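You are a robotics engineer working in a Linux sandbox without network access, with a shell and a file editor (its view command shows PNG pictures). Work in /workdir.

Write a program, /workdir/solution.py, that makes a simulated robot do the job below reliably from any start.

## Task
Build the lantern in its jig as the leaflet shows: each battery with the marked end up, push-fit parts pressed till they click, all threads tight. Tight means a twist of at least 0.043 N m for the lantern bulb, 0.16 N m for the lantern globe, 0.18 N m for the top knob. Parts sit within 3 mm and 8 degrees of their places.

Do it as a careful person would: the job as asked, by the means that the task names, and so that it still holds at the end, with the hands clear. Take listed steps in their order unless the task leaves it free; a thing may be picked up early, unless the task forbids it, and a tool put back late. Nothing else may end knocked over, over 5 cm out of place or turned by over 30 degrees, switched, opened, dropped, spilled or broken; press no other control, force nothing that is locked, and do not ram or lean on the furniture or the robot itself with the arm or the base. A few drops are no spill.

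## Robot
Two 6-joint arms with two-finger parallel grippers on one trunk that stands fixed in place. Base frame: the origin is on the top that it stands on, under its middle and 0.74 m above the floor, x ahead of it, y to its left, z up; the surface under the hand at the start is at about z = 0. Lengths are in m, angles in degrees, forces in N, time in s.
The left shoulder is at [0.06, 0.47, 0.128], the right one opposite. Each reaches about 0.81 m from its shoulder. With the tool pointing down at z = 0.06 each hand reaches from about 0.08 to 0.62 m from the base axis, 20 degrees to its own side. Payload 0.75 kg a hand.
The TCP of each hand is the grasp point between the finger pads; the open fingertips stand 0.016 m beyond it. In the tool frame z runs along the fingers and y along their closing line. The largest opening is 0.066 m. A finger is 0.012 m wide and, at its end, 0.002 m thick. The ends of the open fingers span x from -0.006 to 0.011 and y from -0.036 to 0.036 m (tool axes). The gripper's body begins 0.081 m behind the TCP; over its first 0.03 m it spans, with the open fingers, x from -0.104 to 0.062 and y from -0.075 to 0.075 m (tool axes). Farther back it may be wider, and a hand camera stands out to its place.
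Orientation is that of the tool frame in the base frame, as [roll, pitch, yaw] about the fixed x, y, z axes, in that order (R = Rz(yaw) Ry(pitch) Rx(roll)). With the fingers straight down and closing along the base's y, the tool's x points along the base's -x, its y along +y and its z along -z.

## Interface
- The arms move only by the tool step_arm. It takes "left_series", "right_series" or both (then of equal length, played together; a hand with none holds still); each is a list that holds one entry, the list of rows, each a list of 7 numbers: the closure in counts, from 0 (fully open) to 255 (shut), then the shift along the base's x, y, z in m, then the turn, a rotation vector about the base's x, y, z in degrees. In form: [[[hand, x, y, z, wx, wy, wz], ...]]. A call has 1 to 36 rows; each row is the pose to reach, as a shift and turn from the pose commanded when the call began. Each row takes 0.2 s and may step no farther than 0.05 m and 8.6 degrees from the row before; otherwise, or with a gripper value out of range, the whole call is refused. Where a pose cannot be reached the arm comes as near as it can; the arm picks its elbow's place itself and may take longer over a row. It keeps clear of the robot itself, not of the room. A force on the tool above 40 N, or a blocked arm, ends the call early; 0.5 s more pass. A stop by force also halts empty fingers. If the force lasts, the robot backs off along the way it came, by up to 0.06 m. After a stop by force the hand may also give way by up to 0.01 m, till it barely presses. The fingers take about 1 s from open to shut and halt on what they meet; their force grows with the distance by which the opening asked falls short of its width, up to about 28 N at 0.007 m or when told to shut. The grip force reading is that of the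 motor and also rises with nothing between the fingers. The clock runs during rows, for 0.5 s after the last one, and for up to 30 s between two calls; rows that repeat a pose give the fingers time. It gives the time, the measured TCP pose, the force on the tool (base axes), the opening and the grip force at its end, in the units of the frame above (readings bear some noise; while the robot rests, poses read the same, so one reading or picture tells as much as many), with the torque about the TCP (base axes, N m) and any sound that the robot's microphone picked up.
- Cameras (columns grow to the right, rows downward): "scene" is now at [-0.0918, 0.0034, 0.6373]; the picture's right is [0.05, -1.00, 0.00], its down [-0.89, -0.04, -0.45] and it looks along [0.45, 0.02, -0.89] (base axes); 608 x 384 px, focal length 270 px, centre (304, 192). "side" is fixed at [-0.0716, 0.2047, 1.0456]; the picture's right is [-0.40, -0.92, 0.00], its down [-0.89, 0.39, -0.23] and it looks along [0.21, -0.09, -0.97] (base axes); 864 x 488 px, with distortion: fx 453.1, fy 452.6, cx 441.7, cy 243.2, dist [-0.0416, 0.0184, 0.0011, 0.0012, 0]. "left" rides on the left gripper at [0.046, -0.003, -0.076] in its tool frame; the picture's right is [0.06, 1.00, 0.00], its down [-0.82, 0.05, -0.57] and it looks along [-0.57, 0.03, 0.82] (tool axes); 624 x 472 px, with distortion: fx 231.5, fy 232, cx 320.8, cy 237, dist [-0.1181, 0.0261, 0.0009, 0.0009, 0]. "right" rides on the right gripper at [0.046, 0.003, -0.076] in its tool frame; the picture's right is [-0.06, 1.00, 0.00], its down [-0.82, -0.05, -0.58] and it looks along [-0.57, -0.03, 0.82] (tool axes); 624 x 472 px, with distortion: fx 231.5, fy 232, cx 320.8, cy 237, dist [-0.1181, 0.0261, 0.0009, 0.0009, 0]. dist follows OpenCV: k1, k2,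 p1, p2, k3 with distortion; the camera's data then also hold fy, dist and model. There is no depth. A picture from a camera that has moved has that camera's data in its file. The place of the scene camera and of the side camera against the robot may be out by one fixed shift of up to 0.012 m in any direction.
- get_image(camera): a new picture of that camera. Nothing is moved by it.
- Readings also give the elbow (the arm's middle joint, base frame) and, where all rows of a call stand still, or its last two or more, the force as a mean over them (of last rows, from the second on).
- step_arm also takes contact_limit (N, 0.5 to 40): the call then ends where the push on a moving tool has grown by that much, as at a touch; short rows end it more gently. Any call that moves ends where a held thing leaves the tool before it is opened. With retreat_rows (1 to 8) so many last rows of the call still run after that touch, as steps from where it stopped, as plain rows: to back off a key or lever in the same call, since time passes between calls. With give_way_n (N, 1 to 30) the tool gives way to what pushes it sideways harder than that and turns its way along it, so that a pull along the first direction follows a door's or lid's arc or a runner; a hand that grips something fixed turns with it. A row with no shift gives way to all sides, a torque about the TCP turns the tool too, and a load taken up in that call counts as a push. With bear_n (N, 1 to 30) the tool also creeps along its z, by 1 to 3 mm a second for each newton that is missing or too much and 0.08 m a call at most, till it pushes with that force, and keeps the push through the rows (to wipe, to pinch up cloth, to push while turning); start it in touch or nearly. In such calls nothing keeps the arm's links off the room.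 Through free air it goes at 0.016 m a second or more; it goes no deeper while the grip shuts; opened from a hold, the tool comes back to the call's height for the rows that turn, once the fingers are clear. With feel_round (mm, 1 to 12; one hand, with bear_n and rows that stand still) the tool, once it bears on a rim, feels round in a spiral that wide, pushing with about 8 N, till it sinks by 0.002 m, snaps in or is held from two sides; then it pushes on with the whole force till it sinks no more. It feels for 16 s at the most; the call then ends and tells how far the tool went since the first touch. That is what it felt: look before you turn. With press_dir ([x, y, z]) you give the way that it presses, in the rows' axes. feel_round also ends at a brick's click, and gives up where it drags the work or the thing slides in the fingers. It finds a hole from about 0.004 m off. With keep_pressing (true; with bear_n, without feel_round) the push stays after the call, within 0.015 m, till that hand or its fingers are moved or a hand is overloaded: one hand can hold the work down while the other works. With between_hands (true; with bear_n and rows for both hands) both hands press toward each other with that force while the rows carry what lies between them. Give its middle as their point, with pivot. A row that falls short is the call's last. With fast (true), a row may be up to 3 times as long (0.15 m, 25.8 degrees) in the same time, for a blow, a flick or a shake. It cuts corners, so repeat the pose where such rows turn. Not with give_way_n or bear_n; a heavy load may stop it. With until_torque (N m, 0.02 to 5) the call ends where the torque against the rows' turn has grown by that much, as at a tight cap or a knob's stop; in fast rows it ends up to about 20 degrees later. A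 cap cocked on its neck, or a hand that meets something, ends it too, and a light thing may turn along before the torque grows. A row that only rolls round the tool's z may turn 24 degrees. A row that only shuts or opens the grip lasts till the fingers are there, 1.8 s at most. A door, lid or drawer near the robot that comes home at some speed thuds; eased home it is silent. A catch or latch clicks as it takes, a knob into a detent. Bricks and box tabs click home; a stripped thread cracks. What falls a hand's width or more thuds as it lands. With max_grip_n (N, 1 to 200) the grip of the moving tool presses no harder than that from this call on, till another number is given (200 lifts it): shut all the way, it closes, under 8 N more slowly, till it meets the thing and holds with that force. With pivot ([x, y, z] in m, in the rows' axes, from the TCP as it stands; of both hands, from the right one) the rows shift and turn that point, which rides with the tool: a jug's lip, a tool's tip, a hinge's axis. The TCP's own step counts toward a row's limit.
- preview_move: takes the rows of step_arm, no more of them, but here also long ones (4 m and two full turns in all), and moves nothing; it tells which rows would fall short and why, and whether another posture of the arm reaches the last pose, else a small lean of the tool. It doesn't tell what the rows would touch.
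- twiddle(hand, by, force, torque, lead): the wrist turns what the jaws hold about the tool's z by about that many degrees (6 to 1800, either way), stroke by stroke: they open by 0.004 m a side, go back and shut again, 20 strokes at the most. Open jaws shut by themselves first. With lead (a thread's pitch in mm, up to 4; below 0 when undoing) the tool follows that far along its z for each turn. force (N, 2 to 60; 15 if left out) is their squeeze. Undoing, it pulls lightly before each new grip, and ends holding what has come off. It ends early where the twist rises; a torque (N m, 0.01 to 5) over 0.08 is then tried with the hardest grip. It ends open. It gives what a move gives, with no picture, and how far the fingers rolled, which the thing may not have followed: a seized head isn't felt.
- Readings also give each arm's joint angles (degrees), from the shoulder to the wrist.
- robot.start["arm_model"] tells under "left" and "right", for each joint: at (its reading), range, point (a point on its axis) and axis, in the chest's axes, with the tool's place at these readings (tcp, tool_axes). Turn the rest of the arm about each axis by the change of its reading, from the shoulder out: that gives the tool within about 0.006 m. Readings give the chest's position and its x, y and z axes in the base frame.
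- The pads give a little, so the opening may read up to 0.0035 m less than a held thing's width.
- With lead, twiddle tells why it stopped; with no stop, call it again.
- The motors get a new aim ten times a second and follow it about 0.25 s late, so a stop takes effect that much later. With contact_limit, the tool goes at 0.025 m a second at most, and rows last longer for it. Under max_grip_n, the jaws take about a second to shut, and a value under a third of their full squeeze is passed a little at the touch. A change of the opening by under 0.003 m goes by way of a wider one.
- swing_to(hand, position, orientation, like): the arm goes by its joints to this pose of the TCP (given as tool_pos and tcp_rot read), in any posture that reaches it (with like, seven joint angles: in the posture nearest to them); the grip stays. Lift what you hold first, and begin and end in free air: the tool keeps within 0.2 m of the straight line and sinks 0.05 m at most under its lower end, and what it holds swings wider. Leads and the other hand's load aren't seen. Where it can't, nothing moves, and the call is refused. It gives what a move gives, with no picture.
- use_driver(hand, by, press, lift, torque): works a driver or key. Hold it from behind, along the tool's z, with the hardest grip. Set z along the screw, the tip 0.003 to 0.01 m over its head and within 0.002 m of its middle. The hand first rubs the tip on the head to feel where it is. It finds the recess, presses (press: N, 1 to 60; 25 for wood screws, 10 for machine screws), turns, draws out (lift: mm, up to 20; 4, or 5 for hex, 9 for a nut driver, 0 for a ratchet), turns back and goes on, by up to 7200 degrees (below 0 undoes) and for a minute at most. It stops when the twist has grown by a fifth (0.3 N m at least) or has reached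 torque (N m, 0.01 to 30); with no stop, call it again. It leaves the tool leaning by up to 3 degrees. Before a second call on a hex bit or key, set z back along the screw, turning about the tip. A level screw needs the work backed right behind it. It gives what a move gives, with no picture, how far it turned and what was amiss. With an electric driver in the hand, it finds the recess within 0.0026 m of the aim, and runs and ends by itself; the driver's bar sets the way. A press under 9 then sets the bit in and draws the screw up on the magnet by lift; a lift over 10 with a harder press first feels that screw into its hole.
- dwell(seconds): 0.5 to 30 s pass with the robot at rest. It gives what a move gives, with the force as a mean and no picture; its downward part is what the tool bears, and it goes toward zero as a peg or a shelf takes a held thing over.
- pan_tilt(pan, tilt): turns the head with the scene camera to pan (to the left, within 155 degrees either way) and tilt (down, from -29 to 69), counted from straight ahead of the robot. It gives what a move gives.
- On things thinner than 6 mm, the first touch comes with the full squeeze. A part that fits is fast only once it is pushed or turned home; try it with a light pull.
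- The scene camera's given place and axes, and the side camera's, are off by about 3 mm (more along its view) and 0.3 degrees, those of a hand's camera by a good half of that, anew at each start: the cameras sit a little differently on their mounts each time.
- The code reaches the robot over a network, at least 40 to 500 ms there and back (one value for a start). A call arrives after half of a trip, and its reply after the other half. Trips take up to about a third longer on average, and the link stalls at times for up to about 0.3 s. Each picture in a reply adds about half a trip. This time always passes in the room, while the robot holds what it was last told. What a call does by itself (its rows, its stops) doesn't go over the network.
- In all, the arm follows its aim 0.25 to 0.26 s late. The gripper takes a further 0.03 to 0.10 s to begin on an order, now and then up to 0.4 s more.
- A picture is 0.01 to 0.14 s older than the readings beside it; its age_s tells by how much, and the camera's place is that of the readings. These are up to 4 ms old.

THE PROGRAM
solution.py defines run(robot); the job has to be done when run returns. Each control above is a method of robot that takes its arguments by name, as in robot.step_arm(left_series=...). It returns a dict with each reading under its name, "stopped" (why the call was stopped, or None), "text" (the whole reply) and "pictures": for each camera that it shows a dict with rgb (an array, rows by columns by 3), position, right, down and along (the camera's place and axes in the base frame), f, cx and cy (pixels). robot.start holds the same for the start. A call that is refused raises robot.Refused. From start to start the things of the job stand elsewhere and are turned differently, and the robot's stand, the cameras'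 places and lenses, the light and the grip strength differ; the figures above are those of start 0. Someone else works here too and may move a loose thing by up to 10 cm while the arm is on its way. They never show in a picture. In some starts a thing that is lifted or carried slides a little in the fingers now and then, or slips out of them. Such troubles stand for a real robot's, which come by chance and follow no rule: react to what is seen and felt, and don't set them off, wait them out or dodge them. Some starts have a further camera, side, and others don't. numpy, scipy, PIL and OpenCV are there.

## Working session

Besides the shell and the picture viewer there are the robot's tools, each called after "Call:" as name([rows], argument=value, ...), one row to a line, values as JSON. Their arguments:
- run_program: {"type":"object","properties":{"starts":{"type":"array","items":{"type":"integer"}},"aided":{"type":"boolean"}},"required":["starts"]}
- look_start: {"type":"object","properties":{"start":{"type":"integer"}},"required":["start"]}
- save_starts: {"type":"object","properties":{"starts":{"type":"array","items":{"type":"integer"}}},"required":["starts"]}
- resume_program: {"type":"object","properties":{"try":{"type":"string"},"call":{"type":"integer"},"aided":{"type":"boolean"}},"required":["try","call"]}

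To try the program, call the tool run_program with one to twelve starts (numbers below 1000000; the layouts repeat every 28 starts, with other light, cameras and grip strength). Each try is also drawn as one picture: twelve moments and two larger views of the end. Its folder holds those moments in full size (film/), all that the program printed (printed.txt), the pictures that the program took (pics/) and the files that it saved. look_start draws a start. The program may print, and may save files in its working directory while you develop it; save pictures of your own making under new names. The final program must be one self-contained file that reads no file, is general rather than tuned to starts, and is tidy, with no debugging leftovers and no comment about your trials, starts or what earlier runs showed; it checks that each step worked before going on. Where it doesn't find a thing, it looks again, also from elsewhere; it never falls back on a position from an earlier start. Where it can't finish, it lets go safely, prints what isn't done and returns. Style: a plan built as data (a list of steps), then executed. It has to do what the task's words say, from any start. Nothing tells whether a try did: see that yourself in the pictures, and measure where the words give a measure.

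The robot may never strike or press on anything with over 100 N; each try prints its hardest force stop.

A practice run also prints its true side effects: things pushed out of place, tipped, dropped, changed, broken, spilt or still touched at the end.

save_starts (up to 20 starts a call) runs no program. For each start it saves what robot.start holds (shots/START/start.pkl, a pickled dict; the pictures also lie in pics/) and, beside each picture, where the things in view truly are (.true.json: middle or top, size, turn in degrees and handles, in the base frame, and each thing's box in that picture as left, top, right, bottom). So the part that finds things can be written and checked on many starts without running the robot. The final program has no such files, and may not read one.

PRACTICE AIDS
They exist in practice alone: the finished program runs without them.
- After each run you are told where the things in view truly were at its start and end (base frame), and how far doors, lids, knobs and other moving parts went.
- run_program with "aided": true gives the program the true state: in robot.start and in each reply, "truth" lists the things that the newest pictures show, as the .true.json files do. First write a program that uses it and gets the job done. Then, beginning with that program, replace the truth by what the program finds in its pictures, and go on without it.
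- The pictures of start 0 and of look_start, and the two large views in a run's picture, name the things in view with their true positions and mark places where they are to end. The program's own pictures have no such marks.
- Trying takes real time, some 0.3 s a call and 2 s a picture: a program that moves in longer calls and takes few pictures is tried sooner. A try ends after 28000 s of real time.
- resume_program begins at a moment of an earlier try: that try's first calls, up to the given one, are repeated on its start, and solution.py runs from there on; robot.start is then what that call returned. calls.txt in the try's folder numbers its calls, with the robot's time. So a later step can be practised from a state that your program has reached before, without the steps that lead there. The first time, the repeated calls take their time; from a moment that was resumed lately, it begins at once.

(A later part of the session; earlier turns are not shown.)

Call:
run_program(starts=[3360,3362,3365,3367,3368,3376,3377,3378,3379,3381,3382,3385])

```text
start 3360: the program ran to its end; ended at 1373 s after 1026 calls; force stops 0; side effects: none; picture: runs/050_start3360/film.png
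truly, at the start (base frame, m): large battery middle [0.203, -0.061, 0.031], turned 83.0 degrees; large battery middle [0.096, 0.149, 0.031], turned 46.0 degrees; large battery middle [0.169, 0.167, 0.031], turned 113.0 degrees; large battery middle [0.277, 0.288, 0.031], turned -63.0 degrees; contact disc middle [0.083, 0.28, 0.008], turned 47.0 degrees; reflector cone middle [0.231, -0.199, 0.014], turned 151.0 degrees; diffuser tube middle [0.41, 0.03, 0.024], turned -138.0 degrees; globe gasket middle [0.407, 0.17, 0.004], turned 115.0 degrees; lantern hood middle [0.311, 0.433, 0.009], turned 146.0 degrees; sealing washer middle [0.259, -0.009, 0.004], turned -105.0 degrees; battery cover middle [0.39, 0.28, 0.045], turned -90.0 degrees; switch button middle [0.258, -0.12, 0.008], turned 47.0 degrees; lantern bulb middle [0.299, -0.277, 0.019], turned 102.0 degrees; lantern globe middle [0.153, 0.065, 0.062], turned 131.0 degrees; guard bar middle [0.322, -0.049, 0.058], turned -79.0 degrees; guard bar middle [0.331, -0.094, 0.058], turned -79.0 degrees
truly, at the end (base frame, m): large battery middle [0.271, 0.138, 0.041], turned 93.0 degrees; large battery middle [0.271, 0.093, 0.041], turned -69.0 degrees; large battery middle [0.318, 0.139, 0.041], turned 121.0 degrees; large battery middle [0.317, 0.092, 0.041], turned -76.0 degrees; contact disc middle [0.294, 0.115, 0.079], turned 28.0 degrees; reflector cone middle [0.295, 0.115, 0.107], turned 134.0 degrees; diffuser tube middle [0.295, 0.115, 0.144], turned -153.0 degrees; globe gasket middle [0.294, 0.115, 0.097], turned -141.0 degrees; lantern hood middle [0.295, 0.115, 0.198], turned 90.0 degrees; sealing washer middle [0.295, 0.115, 0.211], turned 15.0 degrees; battery cover middle [0.295,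 0.115, 0.084], turned -90.0 degrees; switch button middle [0.252, 0.115, 0.101], turned 96.0 degrees; lantern bulb middle [0.295, 0.115, 0.135], turned -142.0 degrees; lantern globe middle [0.295, 0.115, 0.163], turned 158.0 degrees; guard bar middle [0.252, 0.072, 0.145], turned -74.0 degrees; guard bar middle [0.251, 0.158, 0.145], turned -75.0 degrees
battery: the battery does not lie in the hand as it should
battery: the battery cannot be set down as it lies in the hand
The lantern is built.

start 3362: the program ran to its end; ended at 1504 s after 1112 calls; force stops 0; side effects: lt knob on the floor; picture: runs/050_start3362/film.png
truly, at the start (base frame, m): large battery middle [0.253, -0.043, 0.031], turned -126.0 degrees; large battery middle [0.244, 0.324, 0.031], turned 152.0 degrees; large battery middle [0.471, 0.042, 0.031], turned -5.0 degrees; large battery middle [0.497, 0.392, 0.031], turned 76.0 degrees; contact disc middle [0.225, 0.452, 0.008], turned 5.0 degrees; reflector cone middle [0.483, -0.185, 0.014], turned -145.0 degrees; diffuser tube middle [0.307, -0.127, 0.024], turned -1.0 degrees; globe gasket middle [0.185, 0.217, 0.004], turned 59.0 degrees; lantern hood middle [0.368, 0.437, 0.009], turned -76.0 degrees; sealing washer middle [0.19, -0.254, 0.004], turned 66.0 degrees; battery cover middle [0.358, 0.266, 0.045], turned -83.0 degrees; switch button middle [0.224, 0.044, 0.008], turned -9.0 degrees; lantern bulb middle [0.17, 0.149, 0.019], turned 68.0 degrees; lantern globe middle [0.093, -0.041, 0.062], turned 177.0 degrees; guard bar middle [0.398, -0.047, 0.058], turned -100.0 degrees; guard bar middle [0.39, -0.091, 0.058], turned -100.0 degrees
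truly, at the end (base frame, m): large battery middle [0.322, 0.139, 0.041], turned -115.0 degrees; large battery middle [0.367, 0.093, 0.041], turned 127.0 degrees; large battery middle [0.368, 0.138, 0.041], turned 145.0 degrees; large battery middle [0.322, 0.092, 0.041], turned -145.0 degrees; contact disc middle [0.345, 0.115, 0.079], turned -92.0 degrees; reflector cone middle [0.345, 0.116, 0.107], turned -79.0 degrees; diffuser tube middle [0.345, 0.116, 0.144], turned 11.0 degrees; globe gasket middle [0.344, 0.116, 0.097], turned 92.0 degrees; lantern hood middle [0.344, 0.116, 0.198], turned -90.0 degrees; sealing washer middle [0.345, 0.116, 0.211], turned 48.0 degrees; battery cover middle [0.345, 0.115, 0.084], turned -90.0 degrees; switch button middle [0.302, 0.115, 0.101], turned 142.0 degrees; lantern bulb middle [0.345, 0.115, 0.135], turned -101.0 degrees; lantern globe middle [0.345, 0.115, 0.163], turned 164.0 degrees; guard bar middle [0.302, 0.072, 0.145], turned -90.0 degrees; guard bar middle [0.301, 0.158, 0.145], turned -91.0 degrees
knob: the fingers closed to 25 mm on the knob
knob: the fingers closed to 7 mm on the knob
knob: the fingers closed to 7 mm on the knob
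knob: the fingers closed to 7 mm on the knob
knob: the fingers closed to 19 mm on the knob
knob: the fingers closed to 25 mm on the knob
knob: the fingers closed to 23 mm on the knob
knob: the fingers closed to 25 mm on the knob
knob: the fingers closed to 7 mm on the knob
knob: the fingers closed to 23 mm on the knob
knob: the fingers closed to 7 mm on the knob
knob: the left arm fell short
knob: the fingers closed to 7 mm on the knob
knob: the fingers closed to 7 mm on the knob
knob: the fingers closed to 7 mm on the knob
knob: the fingers closed to 22 mm on the knob
Stopped: the knob could not be fitted.
Not fitted: knob, handle

start 3365: the program ran to its end; ended at 1531 s after 828 calls; force stops 0; side effects: none; picture: runs/050_start3365/film.png
truly, at the start (base frame, m): large battery middle [0.272, -0.149, 0.031], turned -27.0 degrees; large battery middle [0.194, 0.393, 0.031], turned -11.0 degrees; large battery middle [0.308, 0.255, 0.031], turned -65.0 degrees; large battery middle [0.322, 0.338, 0.031], turned 118.0 degrees; contact disc middle [0.081, 0.117, 0.008], turned 111.0 degrees; reflector cone middle [0.196, 0.059, 0.014], turned 77.0 degrees; diffuser tube middle [0.173, -0.117, 0.024], turned -132.0 degrees; globe gasket middle [0.138, -0.23, 0.004], turned 0.0 degrees; lantern hood middle [0.44, 0.442, 0.009], turned -54.0 degrees; sealing washer middle [0.136, 0.021, 0.004], turned 162.0 degrees; battery cover middle [0.432, 0.283, 0.045], turned -88.0 degrees; switch button middle [0.243, 0.269, 0.008], turned 124.0 degrees; lantern bulb middle [0.53, -0.199, 0.019], turned 95.0 degrees; lantern globe middle [0.288, -0.037, 0.062], turned -55.0 degrees; guard bar middle [0.413, -0.041, 0.058], turned -90.0 degrees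; guard bar middle [0.413, -0.086, 0.058], turned -90.0 degrees
truly, at the end (base frame, m): large battery middle [0.322, 0.093, 0.041], turned 8.0 degrees; large battery middle [0.369, 0.139, 0.041], turned 52.0 degrees; large battery middle [0.368, 0.093, 0.041], turned -77.0 degrees; large battery middle [0.322, 0.139, 0.041], turned 93.0 degrees; contact disc middle [0.345, 0.116, 0.079], turned 66.0 degrees; reflector cone middle [0.345, 0.116, 0.107], turned 128.0 degrees; diffuser tube middle [0.345, 0.116, 0.144], turned -90.0 degrees; globe gasket middle [0.345, 0.116, 0.097], turned 65.0 degrees; lantern hood middle [0.345, 0.116, 0.198], turned -90.0 degrees; sealing washer middle [0.344, 0.116, 0.211], turned -166.0 degrees; battery cover middle [0.345, 0.116, 0.084], turned -90.0 degrees; switch button middle [0.302, 0.115, 0.101], turned 134.0 degrees; lantern globe middle [0.345, 0.116, 0.163], turned -16.0 degrees; guard bar middle [0.302, 0.072, 0.145], turned -90.0 degrees; guard bar middle [0.302, 0.158, 0.145], turned -75.0 degrees; guard bar middle [0.388, 0.073, 0.145], turned 0.0 degrees
battery: the left hand lost its hold
battery: the left arm fell short
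The lantern is built.

start 3367: the program ran to its end; ended at 1344 s after 971 calls; force stops 0; side effects: none; picture: runs/050_start3367/film.png
truly, at the start (base frame, m): large battery middle [0.158, 0.212, 0.031], turned 52.0 degrees; large battery middle [0.082, 0.225, 0.031], turned 173.0 degrees; large battery middle [0.441, 0.07, 0.031], turned 19.0 degrees; large battery middle [0.26, 0.246, 0.031], turned -125.0 degrees; contact disc middle [0.165, 0.322, 0.008], turned 91.0 degrees; reflector cone middle [0.202, -0.031, 0.014], turned 53.0 degrees; diffuser tube middle [0.319, -0.204, 0.024], turned 179.0 degrees; globe gasket middle [0.305, -0.027, 0.004], turned 111.0 degrees; lantern hood middle [0.442, 0.425, 0.009], turned 172.0 degrees; sealing washer middle [0.261, -0.181, 0.004], turned 122.0 degrees; battery cover middle [0.451, 0.254, 0.045], turned -88.0 degrees; switch button middle [0.218, 0.15, 0.008], turned -36.0 degrees; lantern bulb middle [0.315, -0.298, 0.019], turned -179.0 degrees; lantern globe middle [0.392, -0.272, 0.062], turned -95.0 degrees; guard bar middle [0.389, -0.044, 0.058], turned -85.0 degrees; guard bar middle [0.394, -0.089, 0.058], turned -85.0 degrees
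truly, at the end (base frame, m): large battery middle [0.321, 0.138, 0.041], turned 74.0 degrees; large battery middle [0.368, 0.138, 0.041], turned 143.0 degrees; large battery middle [0.321, 0.092, 0.041], turned -75.0 degrees; large battery middle [0.368, 0.092, 0.041], turned -126.0 degrees; contact disc middle [0.345, 0.115, 0.079], turned 45.0 degrees; reflector cone middle [0.345, 0.116, 0.107], turned 65.0 degrees; diffuser tube middle [0.345, 0.115, 0.144], turned -150.0 degrees; globe gasket middle [0.344, 0.116, 0.097], turned -115.0 degrees; lantern hood middle [0.344, 0.115, 0.198], turned 90.0 degrees; sealing washer middle [0.344, 0.116, 0.211], turned 142.0 degrees; battery cover middle [0.345, 0.115, 0.084], turned -90.0 degrees; switch button middle [0.302, 0.115, 0.101], turned -17.0 degrees; lantern bulb middle [0.345, 0.115, 0.135], turned 168.0 degrees; lantern globe middle [0.345, 0.115, 0.163], turned -4.0 degrees; guard bar middle [0.388, 0.073, 0.145], turned -75.0 degrees; guard bar middle [0.301, 0.158, 0.145], turned -75.0 degrees
battery: the battery meets something on its way down
The lantern is built.

start 3368: the program ran to its end; ended at 1531 s after 931 calls; force stops 0; side effects: none; picture: runs/050_start3368/film.png
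truly, at the start (base frame, m): large battery middle [0.165, 0.111, 0.031], turned 71.0 degrees; large battery middle [0.219, 0.252, 0.031], turned 52.0 degrees; large battery middle [0.3, 0.266, 0.031], turned -24.0 degrees; large battery middle [0.334, 0.391, 0.031], turned 118.0 degrees; contact disc middle [0.054, 0.298, 0.008], turned 148.0 degrees; reflector cone middle [0.206, 0.015, 0.014], turned 174.0 degrees; diffuser tube middle [0.492, 0.011, 0.024], turned 19.0 degrees; globe gasket middle [0.138, -0.082, 0.004], turned -178.0 degrees; lantern hood middle [0.507, 0.412, 0.009], turned 167.0 degrees; sealing washer middle [0.226, -0.101, 0.004], turned 132.0 degrees; battery cover middle [0.451, 0.266, 0.045], turned -86.0 degrees; switch button middle [0.321, -0.19, 0.008], turned -7.0 degrees; lantern bulb middle [0.486, 0.069, 0.019], turned 32.0 degrees; lantern globe middle [0.311, -0.073, 0.062], turned -126.0 degrees; guard bar middle [0.415, -0.06, 0.058], turned -90.0 degrees; guard bar middle [0.415, -0.105, 0.058], turned -90.0 degrees
truly, at the end (base frame, m): large battery middle [0.322, 0.139, 0.041], turned 103.0 degrees; large battery middle [0.368, 0.092, 0.041], turned 59.0 degrees; large battery middle [0.367, 0.139, 0.041], turned -57.0 degrees; large battery middle [0.322, 0.092, 0.041], turned 148.0 degrees; contact disc middle [0.345, 0.116, 0.079], turned 139.0 degrees; reflector cone middle [0.345, 0.115, 0.107], turned -137.0 degrees; diffuser tube middle [0.344, 0.116, 0.144], turned 52.0 degrees; globe gasket middle [0.345, 0.115, 0.097], turned -134.0 degrees; lantern hood middle [0.345, 0.115, 0.198], turned 90.0 degrees; sealing washer middle [0.345, 0.115, 0.211], turned 143.0 degrees; battery cover middle [0.345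, 0.115, 0.084], turned -90.0 degrees; switch button middle [0.302, 0.115, 0.102], turned 22.0 degrees; lantern bulb middle [0.345, 0.115, 0.135], turned -117.0 degrees; lantern globe middle [0.345, 0.115, 0.163], turned -76.0 degrees; guard bar middle [0.302, 0.072, 0.145], turned -90.0 degrees; guard bar middle [0.301, 0.158, 0.145], turned -92.0 degrees
The lantern is built.

start 3376: the program ran to its end; ended at 1274 s after 848 calls; force stops 0; side effects: none; picture: runs/050_start3376/film.png
truly, at the start (base frame, m): large battery middle [0.265, 0.252, 0.031], turned 44.0 degrees; large battery middle [0.098, 0.258, 0.031], turned -147.0 degrees; large battery middle [0.481, 0.176, 0.031], turned 159.0 degrees; large battery middle [0.341, 0.316, 0.031], turned -173.0 degrees; contact disc middle [0.225, 0.408, 0.008], turned -127.0 degrees; reflector cone middle [0.207, 0.081, 0.014], turned 95.0 degrees; diffuser tube middle [0.479, 0.077, 0.024], turned -30.0 degrees; globe gasket middle [0.14, -0.044, 0.004], turned 39.0 degrees; lantern hood middle [0.493, 0.436, 0.009], turned -163.0 degrees; sealing washer middle [0.232, -0.071, 0.004], turned 77.0 degrees; battery cover middle [0.434, 0.286, 0.045], turned -89.0 degrees; switch button middle [0.124, -0.12, 0.008], turned -36.0 degrees; lantern bulb middle [0.256, -0.001, 0.019], turned -95.0 degrees; lantern globe middle [0.306, -0.09, 0.062], turned -178.0 degrees; guard bar middle [0.406, -0.061, 0.058], turned -89.0 degrees; guard bar middle [0.406, -0.106, 0.058], turned -89.0 degrees
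truly, at the end (base frame, m): large battery middle [0.321, 0.138, 0.041], turned 37.0 degrees; large battery middle [0.367, 0.093, 0.041], turned -126.0 degrees; large battery middle [0.322, 0.093, 0.041], turned -11.0 degrees; large battery middle [0.368, 0.138, 0.041], turned 127.0 degrees; contact disc middle [0.344, 0.115, 0.079], turned 154.0 degrees; reflector cone middle [0.344, 0.116, 0.107], turned 124.0 degrees; diffuser tube middle [0.345, 0.116, 0.144], turned -17.0 degrees; globe gasket middle [0.344, 0.115, 0.097], turned 85.0 degrees; lantern hood middle [0.345, 0.116, 0.198], turned 90.0 degrees; sealing washer middle [0.345, 0.116, 0.211], turned 96.0 degrees; battery cover middle [0.345, 0.115, 0.084], turned -90.0 degrees; switch button middle [0.302, 0.115, 0.101], turned 30.0 degrees; lantern bulb middle [0.345, 0.115, 0.135], turned 165.0 degrees; lantern globe middle [0.345, 0.115, 0.163], turned -132.0 degrees; guard bar middle [0.302, 0.072, 0.145], turned -90.0 degrees; guard bar middle [0.301, 0.158, 0.145], turned -74.0 degrees
hood: the hood is no longer between the fingers
hood: the left hand lost its hold
The lantern is built.

start 3377: the program ran to its end; ended at 1192 s after 873 calls; force stops 0; side effects: none; picture: runs/050_start3377/film.png
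truly, at the start (base frame, m): large battery middle [0.183, 0.193, 0.031], turned -80.0 degrees; large battery middle [0.234, 0.3, 0.031], turned -134.0 degrees; large battery middle [0.441, 0.111, 0.031], turned -18.0 degrees; large battery middle [0.314, 0.337, 0.031], turned 129.0 degrees; contact disc middle [0.28, 0.448, 0.008], turned -141.0 degrees; reflector cone middle [0.145, 0.064, 0.014], turned -101.0 degrees; diffuser tube middle [0.488, -0.189, 0.024], turned 97.0 degrees; globe gasket middle [0.146, -0.129, 0.004], turned -142.0 degrees; lantern hood middle [0.434, 0.411, 0.009], turned 20.0 degrees; sealing washer middle [0.148, 0.14, 0.004], turned -77.0 degrees; battery cover middle [0.409, 0.265, 0.045], turned -89.0 degrees; switch button middle [0.255, 0.021, 0.008], turned 98.0 degrees; lantern bulb middle [0.341, -0.213, 0.019], turned 162.0 degrees; lantern globe middle [0.282, -0.136, 0.062], turned -56.0 degrees; guard bar middle [0.421, -0.066, 0.058], turned -90.0 degrees; guard bar middle [0.421, -0.111, 0.058], turned -90.0 degrees
truly, at the end (base frame, m): large battery middle [0.322, 0.138, 0.041], turned -85.0 degrees; large battery middle [0.368, 0.138, 0.041], turned 46.0 degrees; large battery middle [0.367, 0.092, 0.041], turned -24.0 degrees; large battery middle [0.322, 0.092, 0.041], turned 145.0 degrees; contact disc middle [0.345, 0.115, 0.079], turned 120.0 degrees; reflector cone middle [0.344, 0.115, 0.107], turned -71.0 degrees; diffuser tube middle [0.344, 0.115, 0.144], turned 67.0 degrees; globe gasket middle [0.344, 0.115, 0.097], turned -110.0 degrees; lantern hood middle [0.345, 0.115, 0.198], turned -90.0 degrees; sealing washer middle [0.345, 0.115, 0.211], turned -45.0 degrees; battery cover middle [0.345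, 0.115, 0.084], turned -90.0 degrees; switch button middle [0.302, 0.115, 0.102], turned 65.0 degrees; lantern bulb middle [0.345, 0.115, 0.135], turned 37.0 degrees; lantern globe middle [0.345, 0.115, 0.163], turned -1.0 degrees; guard bar middle [0.302, 0.072, 0.145], turned -90.0 degrees; guard bar middle [0.302, 0.158, 0.145], turned -76.0 degrees
The lantern is built.

start 3378: the program ran to its end; ended at 1143 s after 835 calls; force stops 0; side effects: none; picture: runs/050_start3378/film.png
truly, at the start (base frame, m): large battery middle [0.304, 0.276, 0.031], turned -2.0 degrees; large battery middle [0.279, 0.383, 0.031], turned -168.0 degrees; large battery middle [0.272, -0.118, 0.031], turned -68.0 degrees; large battery middle [0.192, 0.347, 0.031], turned -137.0 degrees; contact disc middle [0.145, 0.181, 0.008], turned 9.0 degrees; reflector cone middle [0.54, -0.246, 0.014], turned -51.0 degrees; diffuser tube middle [0.24, -0.282, 0.024], turned -34.0 degrees; globe gasket middle [0.196, 0.074, 0.004], turned 177.0 degrees; lantern hood middle [0.52, 0.425, 0.009], turned -114.0 degrees; sealing washer middle [0.344, -0.04, 0.004], turned 173.0 degrees; battery cover middle [0.434, 0.262, 0.045], turned -82.0 degrees; switch button middle [0.249, -0.167, 0.008], turned 152.0 degrees; lantern bulb middle [0.297, -0.011, 0.019], turned -16.0 degrees; lantern globe middle [0.115, -0.022, 0.062], turned 111.0 degrees; guard bar middle [0.415, -0.06, 0.058], turned -90.0 degrees; guard bar middle [0.415, -0.105, 0.058], turned -90.0 degrees
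truly, at the end (base frame, m): large battery middle [0.368, 0.093, 0.041], turned -19.0 degrees; large battery middle [0.322, 0.139, 0.041], turned 154.0 degrees; large battery middle [0.322, 0.093, 0.041], turned 56.0 degrees; large battery middle [0.368, 0.138, 0.041], turned 165.0 degrees; contact disc middle [0.345, 0.116, 0.079], turned -11.0 degrees; reflector cone middle [0.344, 0.115, 0.107], turned 15.0 degrees; globe gasket middle [0.345, 0.116, 0.097], turned -154.0 degrees; lantern hood middle [0.345, 0.116, 0.198], turned 90.0 degrees; sealing washer middle [0.345, 0.116, 0.211], turned 129.0 degrees; battery cover middle [0.345, 0.115, 0.084], turned -90.0 degrees; switch button middle [0.302, 0.115, 0.101], turned -148.0 degrees; lantern bulb middle [0.345, 0.115, 0.135], turned 174.0 degrees; lantern globe middle [0.345, 0.115, 0.163], turned 72.0 degrees; guard bar middle [0.302, 0.072, 0.145], turned -94.0 degrees; guard bar middle [0.302, 0.158, 0.145], turned -76.0 degrees; guard bar middle [0.388, 0.072, 0.145], turned -150.0 degrees
The lantern is built.

start 3379: the program ran to its end; ended at 1536 s after 898 calls; force stops 0; side effects: none; picture: runs/050_start3379/film.png
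truly, at the start (base frame, m): large battery middle [0.155, 0.149, 0.031], turned 58.0 degrees; large battery middle [0.175, 0.336, 0.031], turned 119.0 degrees; large battery middle [0.257, 0.255, 0.031], turned 127.0 degrees; large battery middle [0.572, 0.412, 0.031], turned -45.0 degrees; contact disc middle [0.276, 0.377, 0.008], turned -117.0 degrees; reflector cone middle [0.45, -0.168, 0.014], turned 68.0 degrees; diffuser tube middle [0.462, 0.101, 0.024], turned 55.0 degrees; globe gasket middle [0.308, -0.177, 0.004], turned 94.0 degrees; lantern hood middle [0.451, 0.433, 0.009], turned -82.0 degrees; sealing washer middle [0.264, -0.278, 0.004], turned -168.0 degrees; battery cover middle [0.438, 0.285, 0.045], turned -18.0 degrees; switch button middle [0.2, -0.081, 0.008], turned -19.0 degrees; lantern bulb middle [0.085, 0.041, 0.019], turned 178.0 degrees; lantern globe middle [0.114, -0.142, 0.062], turned 119.0 degrees; guard bar middle [0.385, -0.084, 0.058], turned -91.0 degrees; guard bar middle [0.384, -0.129, 0.058], turned -91.0 degrees
truly, at the end (base frame, m): large battery middle [0.368, 0.092, 0.041], turned 92.0 degrees; large battery middle [0.322, 0.092, 0.041], turned 71.0 degrees; large battery middle [0.321, 0.139, 0.041], turned 125.0 degrees; large battery middle [0.368, 0.138, 0.041], turned -172.0 degrees; contact disc middle [0.345, 0.115, 0.079], turned 165.0 degrees; reflector cone middle [0.345, 0.115, 0.107], turned 33.0 degrees; diffuser tube middle [0.345, 0.115, 0.144], turned 91.0 degrees; globe gasket middle [0.344, 0.116, 0.097], turned 21.0 degrees; lantern hood middle [0.345, 0.115, 0.198], turned -90.0 degrees; sealing washer middle [0.345, 0.115, 0.211], turned -30.0 degrees; battery cover middle [0.345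, 0.115, 0.084], turned -90.0 degrees; switch button middle [0.302, 0.115, 0.101], turned 41.0 degrees; lantern bulb middle [0.345, 0.115, 0.135], turned 45.0 degrees; lantern globe middle [0.345, 0.115, 0.163], turned 158.0 degrees; guard bar middle [0.302, 0.072, 0.145], turned -90.0 degrees; guard bar middle [0.301, 0.158, 0.145], turned -90.0 degrees
The lantern is built.

start 3381: the program ran to its end; ended at 1383 s after 890 calls; force stops 0; side effects: none; picture: runs/050_start3381/film.png
truly, at the start (base frame, m): large battery middle [0.303, 0.24, 0.031], turned -43.0 degrees; large battery middle [0.186, 0.365, 0.031], turned 14.0 degrees; large battery middle [0.466, 0.092, 0.031], turned -76.0 degrees; large battery middle [0.339, 0.331, 0.031], turned -59.0 degrees; contact disc middle [0.347, 0.485, 0.008], turned 120.0 degrees; reflector cone middle [0.459, 0.017, 0.014], turned -87.0 degrees; diffuser tube middle [0.586, -0.238, 0.024], turned -142.0 degrees; globe gasket middle [0.1, -0.185, 0.004], turned 2.0 degrees; lantern hood middle [0.508, 0.443, 0.009], turned 38.0 degrees; sealing washer middle [0.236, 0.017, 0.004], turned -162.0 degrees; battery cover middle [0.44, 0.28, 0.045], turned -90.0 degrees; switch button middle [0.331, -0.241, 0.008], turned -90.0 degrees; lantern bulb middle [0.213, -0.132, 0.019], turned -42.0 degrees; lantern globe middle [0.064, 0.1, 0.062], turned -41.0 degrees; guard bar middle [0.385, -0.03, 0.058], turned -84.0 degrees; guard bar middle [0.389, -0.074, 0.058], turned -84.0 degrees
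truly, at the end (base frame, m): large battery middle [0.368, 0.138, 0.041], turned -58.0 degrees; large battery middle [0.368, 0.092, 0.041], turned 13.0 degrees; large battery middle [0.322, 0.092, 0.041], turned 11.0 degrees; large battery middle [0.322, 0.139, 0.041], turned -81.0 degrees; contact disc middle [0.345, 0.115, 0.079], turned 4.0 degrees; reflector cone middle [0.345, 0.115, 0.107], turned -15.0 degrees; diffuser tube middle [0.345, 0.115, 0.144], turned -39.0 degrees; globe gasket middle [0.344, 0.115, 0.097], turned 57.0 degrees; lantern hood middle [0.345, 0.115, 0.198], turned -90.0 degrees; sealing washer middle [0.345, 0.115, 0.211], turned 124.0 degrees; battery cover middle [0.345, 0.115, 0.084], turned -90.0 degrees; switch button middle [0.302, 0.115, 0.101], turned -24.0 degrees; lantern bulb middle [0.345, 0.115, 0.135], turned -179.0 degrees; lantern globe middle [0.345, 0.115, 0.163], turned -134.0 degrees; guard bar middle [0.302, 0.072, 0.145], turned -90.0 degrees; guard bar middle [0.301, 0.158, 0.145], turned -75.0 degrees
battery: the left hand lost its hold
The lantern is built.

start 3382: the program ran to its end; ended at 1004 s after 701 calls; force stops 0; side effects: none; picture: runs/050_start3382/film.png
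truly, at the start (base frame, m): large battery middle [0.241, 0.127, 0.031], turned 172.0 degrees; large battery middle [0.199, 0.531, 0.031], turned 68.0 degrees; large battery middle [0.273, 0.442, 0.031], turned -64.0 degrees; large battery middle [0.346, 0.465, 0.031], turned -83.0 degrees; contact disc middle [0.061, 0.328, 0.008], turned 8.0 degrees; reflector cone middle [0.169, 0.149, 0.014], turned -80.0 degrees; diffuser tube middle [0.48, 0.233, 0.024], turned 152.0 degrees; globe gasket middle [0.225, 0.276, 0.004], turned 78.0 degrees; lantern hood middle [0.443, 0.521, 0.009], turned -95.0 degrees; sealing washer middle [0.12, -0.02, 0.004], turned -162.0 degrees; battery cover middle [0.397, 0.362, 0.045], turned -88.0 degrees; switch button middle [0.243, -0.003, 0.008], turned 65.0 degrees; lantern bulb middle [0.474, 0.182, 0.019], turned 15.0 degrees; lantern globe middle [0.592, -0.065, 0.062], turned 39.0 degrees; guard bar middle [0.398, 0.035, 0.058], turned -103.0 degrees; guard bar middle [0.388, -0.009, 0.058], turned -103.0 degrees
truly, at the end (base frame, m): large battery middle [0.367, 0.193, 0.041], turned -169.0 degrees; large battery middle [0.321, 0.239, 0.041], turned 2.0 degrees; large battery middle [0.321, 0.193, 0.041], turned -63.0 degrees; large battery middle [0.367, 0.239, 0.041], turned 176.0 degrees; contact disc middle [0.345, 0.216, 0.079], turned -2.0 degrees; reflector cone middle [0.345, 0.216, 0.107], turned -60.0 degrees; diffuser tube middle [0.345, 0.215, 0.144], turned 106.0 degrees; globe gasket middle [0.345, 0.216, 0.097], turned 49.0 degrees; lantern hood middle [0.352, 0.502, 0.009], turned -99.0 degrees; sealing washer middle [0.12, -0.02, 0.004], turned -162.0 degrees; battery cover middle [0.345, 0.215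, 0.084], turned -90.0 degrees; switch button middle [0.302, 0.215, 0.101], turned 136.0 degrees; lantern bulb middle [0.345, 0.215, 0.135], turned -138.0 degrees; lantern globe middle [0.345, 0.215, 0.163], turned 139.0 degrees; guard bar middle [0.302, 0.172, 0.145], turned -60.0 degrees; guard bar middle [0.302, 0.258, 0.145], turned -90.0 degrees
Stopped: the hood could not be fitted.
Not fitted: hood, washer, knob, handle

start 3385: the program ran to its end; ended at 2147 s after 1063 calls; force stops 0; side effects: none; picture: runs/050_start3385/film.png
truly, at the start (base frame, m): large battery middle [0.185, 0.105, 0.031], turned -83.0 degrees; large battery middle [0.181, 0.345, 0.031], turned -31.0 degrees; large battery middle [0.224, 0.204, 0.031], turned 20.0 degrees; large battery middle [0.551, 0.469, 0.031], turned 119.0 degrees; contact disc middle [0.281, 0.392, 0.008], turned -97.0 degrees; reflector cone middle [0.102, 0.116, 0.014], turned -124.0 degrees; diffuser tube middle [0.423, -0.221, 0.024], turned 16.0 degrees; globe gasket middle [0.227, -0.19, 0.004], turned -130.0 degrees; lantern hood middle [0.407, 0.506, 0.009], turned -173.0 degrees; sealing washer middle [0.334, -0.15, 0.004], turned 168.0 degrees; battery cover middle [0.431, 0.338, 0.045], turned -79.0 degrees; switch button middle [0.493, 0.18, 0.008], turned -18.0 degrees; lantern bulb middle [0.224, -0.103, 0.019], turned 92.0 degrees; lantern globe middle [0.276, -0.005, 0.062], turned 126.0 degrees; guard bar middle [0.415, -0.01, 0.058], turned -90.0 degrees; guard bar middle [0.415, -0.055, 0.058], turned -90.0 degrees
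truly, at the end (base frame, m): large battery middle [0.321, 0.143, 0.041], turned 160.0 degrees; large battery middle [0.321, 0.188, 0.041], turned -38.0 degrees; large battery middle [0.367, 0.142, 0.041], turned 36.0 degrees; large battery middle [0.367, 0.188, 0.041], turned -11.0 degrees; contact disc middle [0.344, 0.165, 0.079], turned -72.0 degrees; reflector cone middle [0.344, 0.165, 0.107], turned -110.0 degrees; diffuser tube middle [0.345, 0.165, 0.144], turned 106.0 degrees; globe gasket middle [0.344, 0.165, 0.097], turned -87.0 degrees; lantern hood middle [0.345, 0.165, 0.198], turned 89.0 degrees; sealing washer middle [0.345, 0.165, 0.211], turned -172.0 degrees; battery cover middle [0.345, 0.165, 0.084], turned -90.0 degrees; switch button middle [0.302, 0.166, 0.101], turned 44.0 degrees; lantern bulb middle [0.345, 0.165, 0.135], turned -103.0 degrees; lantern globe middle [0.345, 0.165, 0.163], turned 135.0 degrees; guard bar middle [0.301, 0.123, 0.145], turned -105.0 degrees; guard bar middle [0.302, 0.209, 0.145], turned -77.0 degrees
Stopped: the handle could not be fitted.
Not fitted: handle
```

```bash
cd /workdir; sed -n 2225,2490p solution.py
```

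```text
            raise Trouble('it resists, but the fingers cannot pull it tight')
        self.thing.where = shifted(self.seat, Z * self.thread.mouth * MM * (not self.tight))
        return self.tight


# ---------------------------------------------------------------- carrying out the steps

# seat: the part's place from the base's foot (mm); over: whether it goes in upside down;
# entry, clear: see Place; drop: how far it falls in by itself; snaps: whether it clicks home;
# bulky: whether the lantern grows so much by it that parts behind it have to be moved out first;
# leeway: how far above its seat it may be let go if it sticks on the way.
Step = namedtuple('Step', 'kind seat entry clear over drop snaps bulky leeway', defaults=(0, False, 0, False, False, 3.5))
PRESS_POINTS = {'cover': (43, 0, 54.4), 'bar': (0, 0, 103.5), 'handle': (0, 0, 75.5)}


class Fitter:
    """Fits one part after the other, and puts right what goes wrong on the way."""

    def __init__(self, scout):
        self.scout, self.cell, self.leg, self.screwing = scout, scout.cell, None, None

    def seat(self, step, raised=0.0):
        return self.cell.base.where @ pose((np.array(step.seat) + Z * raised) * MM, OVER if step.over else None)

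    def way_out(self, steps):
        """A leg that moves out a part which the lantern would hem in by the time its step is due, or None."""
        future = copy(self.cell)
        future.things = list(self.cell.things)
        for step in steps:
            routers = [Router(future, thing) for thing in self.loose(step) if thing in future.things]
            if routers:
                later = min(routers, key=Router.effort)
                now = Router(self.cell, later.thing)
                if later.effort() > 2 and later.effort() > now.effort() + 1:
                    for stop in sorted(now.stops(), key=lambda stop: stop.cost):
                        grasp = later.effort(stop) < 1.5 and now.first_grasp(stop)
                        if grasp:
                            return Leg(self.scout, later.thing, grasp)
                future.things.remove(later.thing)
            future.things.append(Thing(step.kind, self.seat(step)))
        return None

    def make_room(self, steps):
        """Moves out the parts that would be hard to reach behind the lantern as it grows in these steps."""
        for _ in range(8):
            try:
                self.leg = self.way_out(steps)
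                if not self.leg:
                    return
                if self.leg.fetch():
                    self.leg.set_down()
            except Trouble as trouble:
                print(f'making room: {trouble}')
                self.recover()

    def carry_out(self, step):
        self.leg, searches = None, 0
        for arm in self.cell.arms:
            arm.wariness = 0.0
        for _ in range(18):
            try:
                if self.leg and self.leg.arrived:
                    if self.finish(step):
                        return self.mend_snaps()
                elif (searches or not self.leg or self.leg.thing not in self.scout.missing) and self.choose(step):
                    self.bring(step)
                elif searches < 3:
                    searches += 1
                    self.seek(step, rounds=4 * searches)
                else:
                    break
            except Trouble as trouble:
                print(f'{step.kind}: {trouble}')
                self.recover()
        raise Trouble(f"the {step.kind} {'could not be fitted' if self.loose(step) else 'is nowhere to be seen'}")

    def loose(self, step):
        return [thing for thing in self.cell.all(step.kind) if not thing.fitted]

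    def choose(self, step):
        """Plans the next leg, for the part that is best taken; tells whether there is one."""
        upright_hold = step.kind in THREADS or step.drop
        goal = Place(self.seat(step, step.drop), step.entry, step.clear, self.cell.base, [0] if upright_hold else LEANS)
        last, legs = self.leg and self.leg.thing, []
        for thing in sorted(self.loose(step), key=lambda thing: thing is not last):
            grasp = Router(self.cell, thing).first_grasp(goal)
            if grasp:
                legs.append(Leg(self.scout, thing, grasp))
                if thing is last:
                    break
        self.leg = min(legs, key=lambda leg: leg.grasp.cost, default=self.leg)
        return bool(legs)

    def bring(self, step):
        """Takes the part one leg further: to a stop on its way, or into its seat."""
        leg, thread = self.leg, THREADS.get(step.kind)
        if not leg.fetch():
            return
        if not leg.grasp.last:
            return leg.set_down()
        if step.kind == 'battery' and not leg.thing.poles_known:
            raise Trouble("the battery's ends cannot be told apart in this hold")
        leg.insert(step.leeway, thread.mouth if thread else 0, step.snaps)
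        leg.thing.where = self.cell.base.where @ shifted(leg.seat, -Z * step.drop * MM)
        leg.arm.held, leg.arrived = None, True
        if thread:
            self.screwing = Screwing(self.cell, leg.arm, leg.thing, leg.goal)
            self.screwing.begin()

    def finish(self, step):
        """Tightens a part that has arrived, and lets go; tells whether its twist, its click or a look shows it fitted."""
        leg = self.leg
        tight = step.kind in THREADS and self.screwing.finish()
        leg.release(self.cell.lantern())
        leg.thing.fitted = leg.arrived = tight if step.kind in THREADS else step.snaps or self.confirm(step)
        return leg.thing.fitted

    def confirm(self, step):
        """Looks whether the part sits in its seat, and else whether it sticks above it or is somewhere on the table."""
        cell, thing = self.cell, self.leg.thing
        seat, views = inverse(cell.base.where) @ thing.where, [cell.look(self.leg.arm)]
        for attempt in range(3):
            if attempt:
                self.scout.looks += 1
                views += filter(None, [self.scout.look_at(thing.ball[0])])
            seen = self.scout.track(cell.base, views[-1]) @ seat
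            thing.where, prior = cell.base.where @ seat, level_spread(seen, (1.5, 1.5, 4), 3)
            fit = best_fit([Fit(Body(thing.solids, shifted(seen, Z * raised * MM)), [views[-1].exact()], prior,
                                cell.obstacles(thing), reaches=(9, 6, 4, 2.5, 2)) for raised in np.arange(0, step.leeway, 8)])
            offset = (fit.where - seen)[:3, 3] / MM
            if fit.count >= 12 and fit.agreement > 0.45 and np.linalg.norm(offset / (3.5, 3.5, 5)) < 1:
                return True
            if fit.count >= 12 and fit.agreement > 0.6 and offset[2] > 6 and attempt:
                thing.where = fit.where
                return False
        self.scout.find_again([thing], thing.ball[0], views, rounds=3)
        if thing not in self.scout.missing:
            return False
        print(f'{thing.kind}: let go in its seat and not seen anywhere else')
        self.scout.restore(thing)
        return True

    def seek(self, step, rounds):
        """Looks for the step's part all over the table, and for one that was lost on its way also in its seat."""
        scout, leg = self.scout, self.leg
        lost = [thing for thing in scout.missing if step.kind in [t.kind for t in with_contents(thing)]]
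        wanted = lost or self.loose(step)
        if leg and leg.thing in lost and leg.grasp.last:
            raised = THREADS[step.kind].mouth if step.kind in THREADS else 2 * step.snaps
            lost_at, leg.thing.where = leg.thing.where, self.seat(step, raised)
            view = scout.look_at(leg.thing.where[:3, 3])
            if view and scout.sighted([leg.thing], view, reaches=[0]):
                leg.thing.where, leg.arrived = self.seat(step, raised), not raised
                return scout.restore(leg.thing)
            leg.thing.where = lost_at
        if rounds > 4:
            scout.mistakes.clear()
        if wanted:
            scout.find_again(wanted, wanted[0].ball[0], rounds=rounds)

    def recover(self):
        """After a trouble: a part still in the hand is put back, one that has left it is sought."""
        leg = self.leg
        if not leg:
            return
        arm, thing, carried_off = leg.arm, leg.thing, bool(leg.arm.held)
        for attempt in range(5):
            try:
                arm.trust = 0.0
                if arm.held:
                    arm.grip(0)
                if arm.held and arm.holds(thing.kind):
                    thing.failures[arm, leg.grasp.number] += 1
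                    if attempt < 3 and leg.put_back():
                        return
                    leg.lower_to_table()
                arm.held = None
                arm.grip(max(arm.width, opening_for(thing.kind, 3) * (arm.width > 5 * MM)), max_grip_n=200)
                self.cell.rise(arm)
                if thing.misses > 1:
                    self.scout.mistakes.append((thing.kind, thing.ball[0]))
                elif not carried_off:
                    thing.failures[arm, leg.grasp.number] += 0.5
                    return
                thing.where, thing.elusive, thing.misses = arm.tool @ leg.grasp.hold.in_hand, False, 0
                lost = [other for other in self.scout.missing if other.kind in PARTS and other is not thing]
                return self.scout.find_again([thing] + lost, thing.ball[0], rounds=4)
            except Trouble as trouble:
                print(f'{thing.kind}: {trouble}')
        if arm.held:
            raise Trouble(f'the {thing.kind} cannot be put down')

    def mend_snaps(self):
        """If something was heard to pop out, the push-fit parts are pressed home again."""
        if any('pop' in arm.heard for arm in self.cell.arms):
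            for thing in reversed(self.cell.lantern()):
                if thing.kind in PRESS_POINTS:
                    self.press(apply(thing.where, np.array(PRESS_POINTS[thing.kind]) * MM))
            for arm in self.cell.arms:
                arm.heard.clear()

    def press(self, point):
        """Presses on a point with the shut fingertips, if a hand gets there."""
        cell = self.cell
        for arm, yaw in product(cell.arms, (0, 45, -45, 90, -90)):
            rot = tool_down(heading(point - arm.link.shoulder) + yaw)
            tool = pose(point - rot @ np.array([3, 0, 16.3]) * MM, rot)
            low, high = (arm.posture(shifted(tool, Z * up), margin=0.05) for up in (0.004, 0.035))
            if low is not None and high is not None and cell.room(arm, [low], 0.002, grasping=True)[0] > 1 * MM:
                cell.park(cell.other(arm))
                arm.grip(0.002)
                cell.travel(arm, high)
                arm.settle(shifted(tool, Z * 4 * MM), across=1 * MM)
                arm.straight(shifted(tool, -Z * 1 * MM), free=False)
                arm.bear(14)
                arm.lift(0.035)
                return

    def stand_clear(self):
        """Takes both hands away from the work, empty."""
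        for arm in self.cell.arms:
            try:
                if arm.held:
                    self.recover()
                self.cell.park(arm)
            except Trouble as trouble:
                print(trouble)


# ---------------------------------------------------------------- the job

PLAN = [
    Step('battery', (-23, 23, 9.9), entry=36, leeway=27),
    Step('battery', (23, -23, 9.9), entry=36, leeway=27),
    Step('battery', (23, 23, 71.3), entry=36, leeway=27, over=True),
    Step('battery', (-23, -23, 71.3), entry=36, leeway=27, over=True),
    Step('disc', (0, 0, 70.8), entry=11.5, leeway=6),
    Step('cover', (0, 0, 38.5), entry=9, clear=50, snaps=True, bulky=True),
    Step('cone', (0, 0, 92.9), entry=29, drop=6, leeway=16),
    Step('button', (-43.3, 0, 92.9), entry=9, clear=15),
    Step('bulb', (0, 0, 117), entry=11),
    Step('tube', (0, 0, 119.7), entry=8, clear=36),
    Step('gasket', (0, 0, 92.9), entry=14.5, clear=78, leeway=11),
    Step('globe', (0, 0, 100.5), entry=8, clear=70, bulky=True),
    *[Step('bar', (x, y, 92.9), entry=9.6, snaps=True) for x, y in POSTS],
    Step('hood', (0, 0, 189), entry=36),
    Step('washer', (0, 0, 207), entry=18, leeway=11),
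    Step('knob', (0, 0, 215), entry=10),
    Step('handle', (0, 0, 195), entry=9, clear=40, snaps=True)]
ON_THE_TABLE = ['rack', 'stand', 'leaflet'] + [step.kind for step in PLAN if step.kind not in ('bar', 'handle')]


def run(robot):
    fitter, to_do = Fitter(Scout(Cell(robot))), list(PLAN)
    try:
        fitter.scout.begin(ON_THE_TABLE)
        while to_do:
            if to_do[0].bulky:
                fitter.make_room(to_do)
            fitter.carry_out(to_do[0])
            to_do.pop(0)
    except (Trouble, Failure) as trouble:
        print(f'Stopped: {trouble}.')
    fitter.stand_clear()
    print('Not fitted: ' + ', '.join(step.kind for step in to_do) if to_do else 'The lantern is built.')
```

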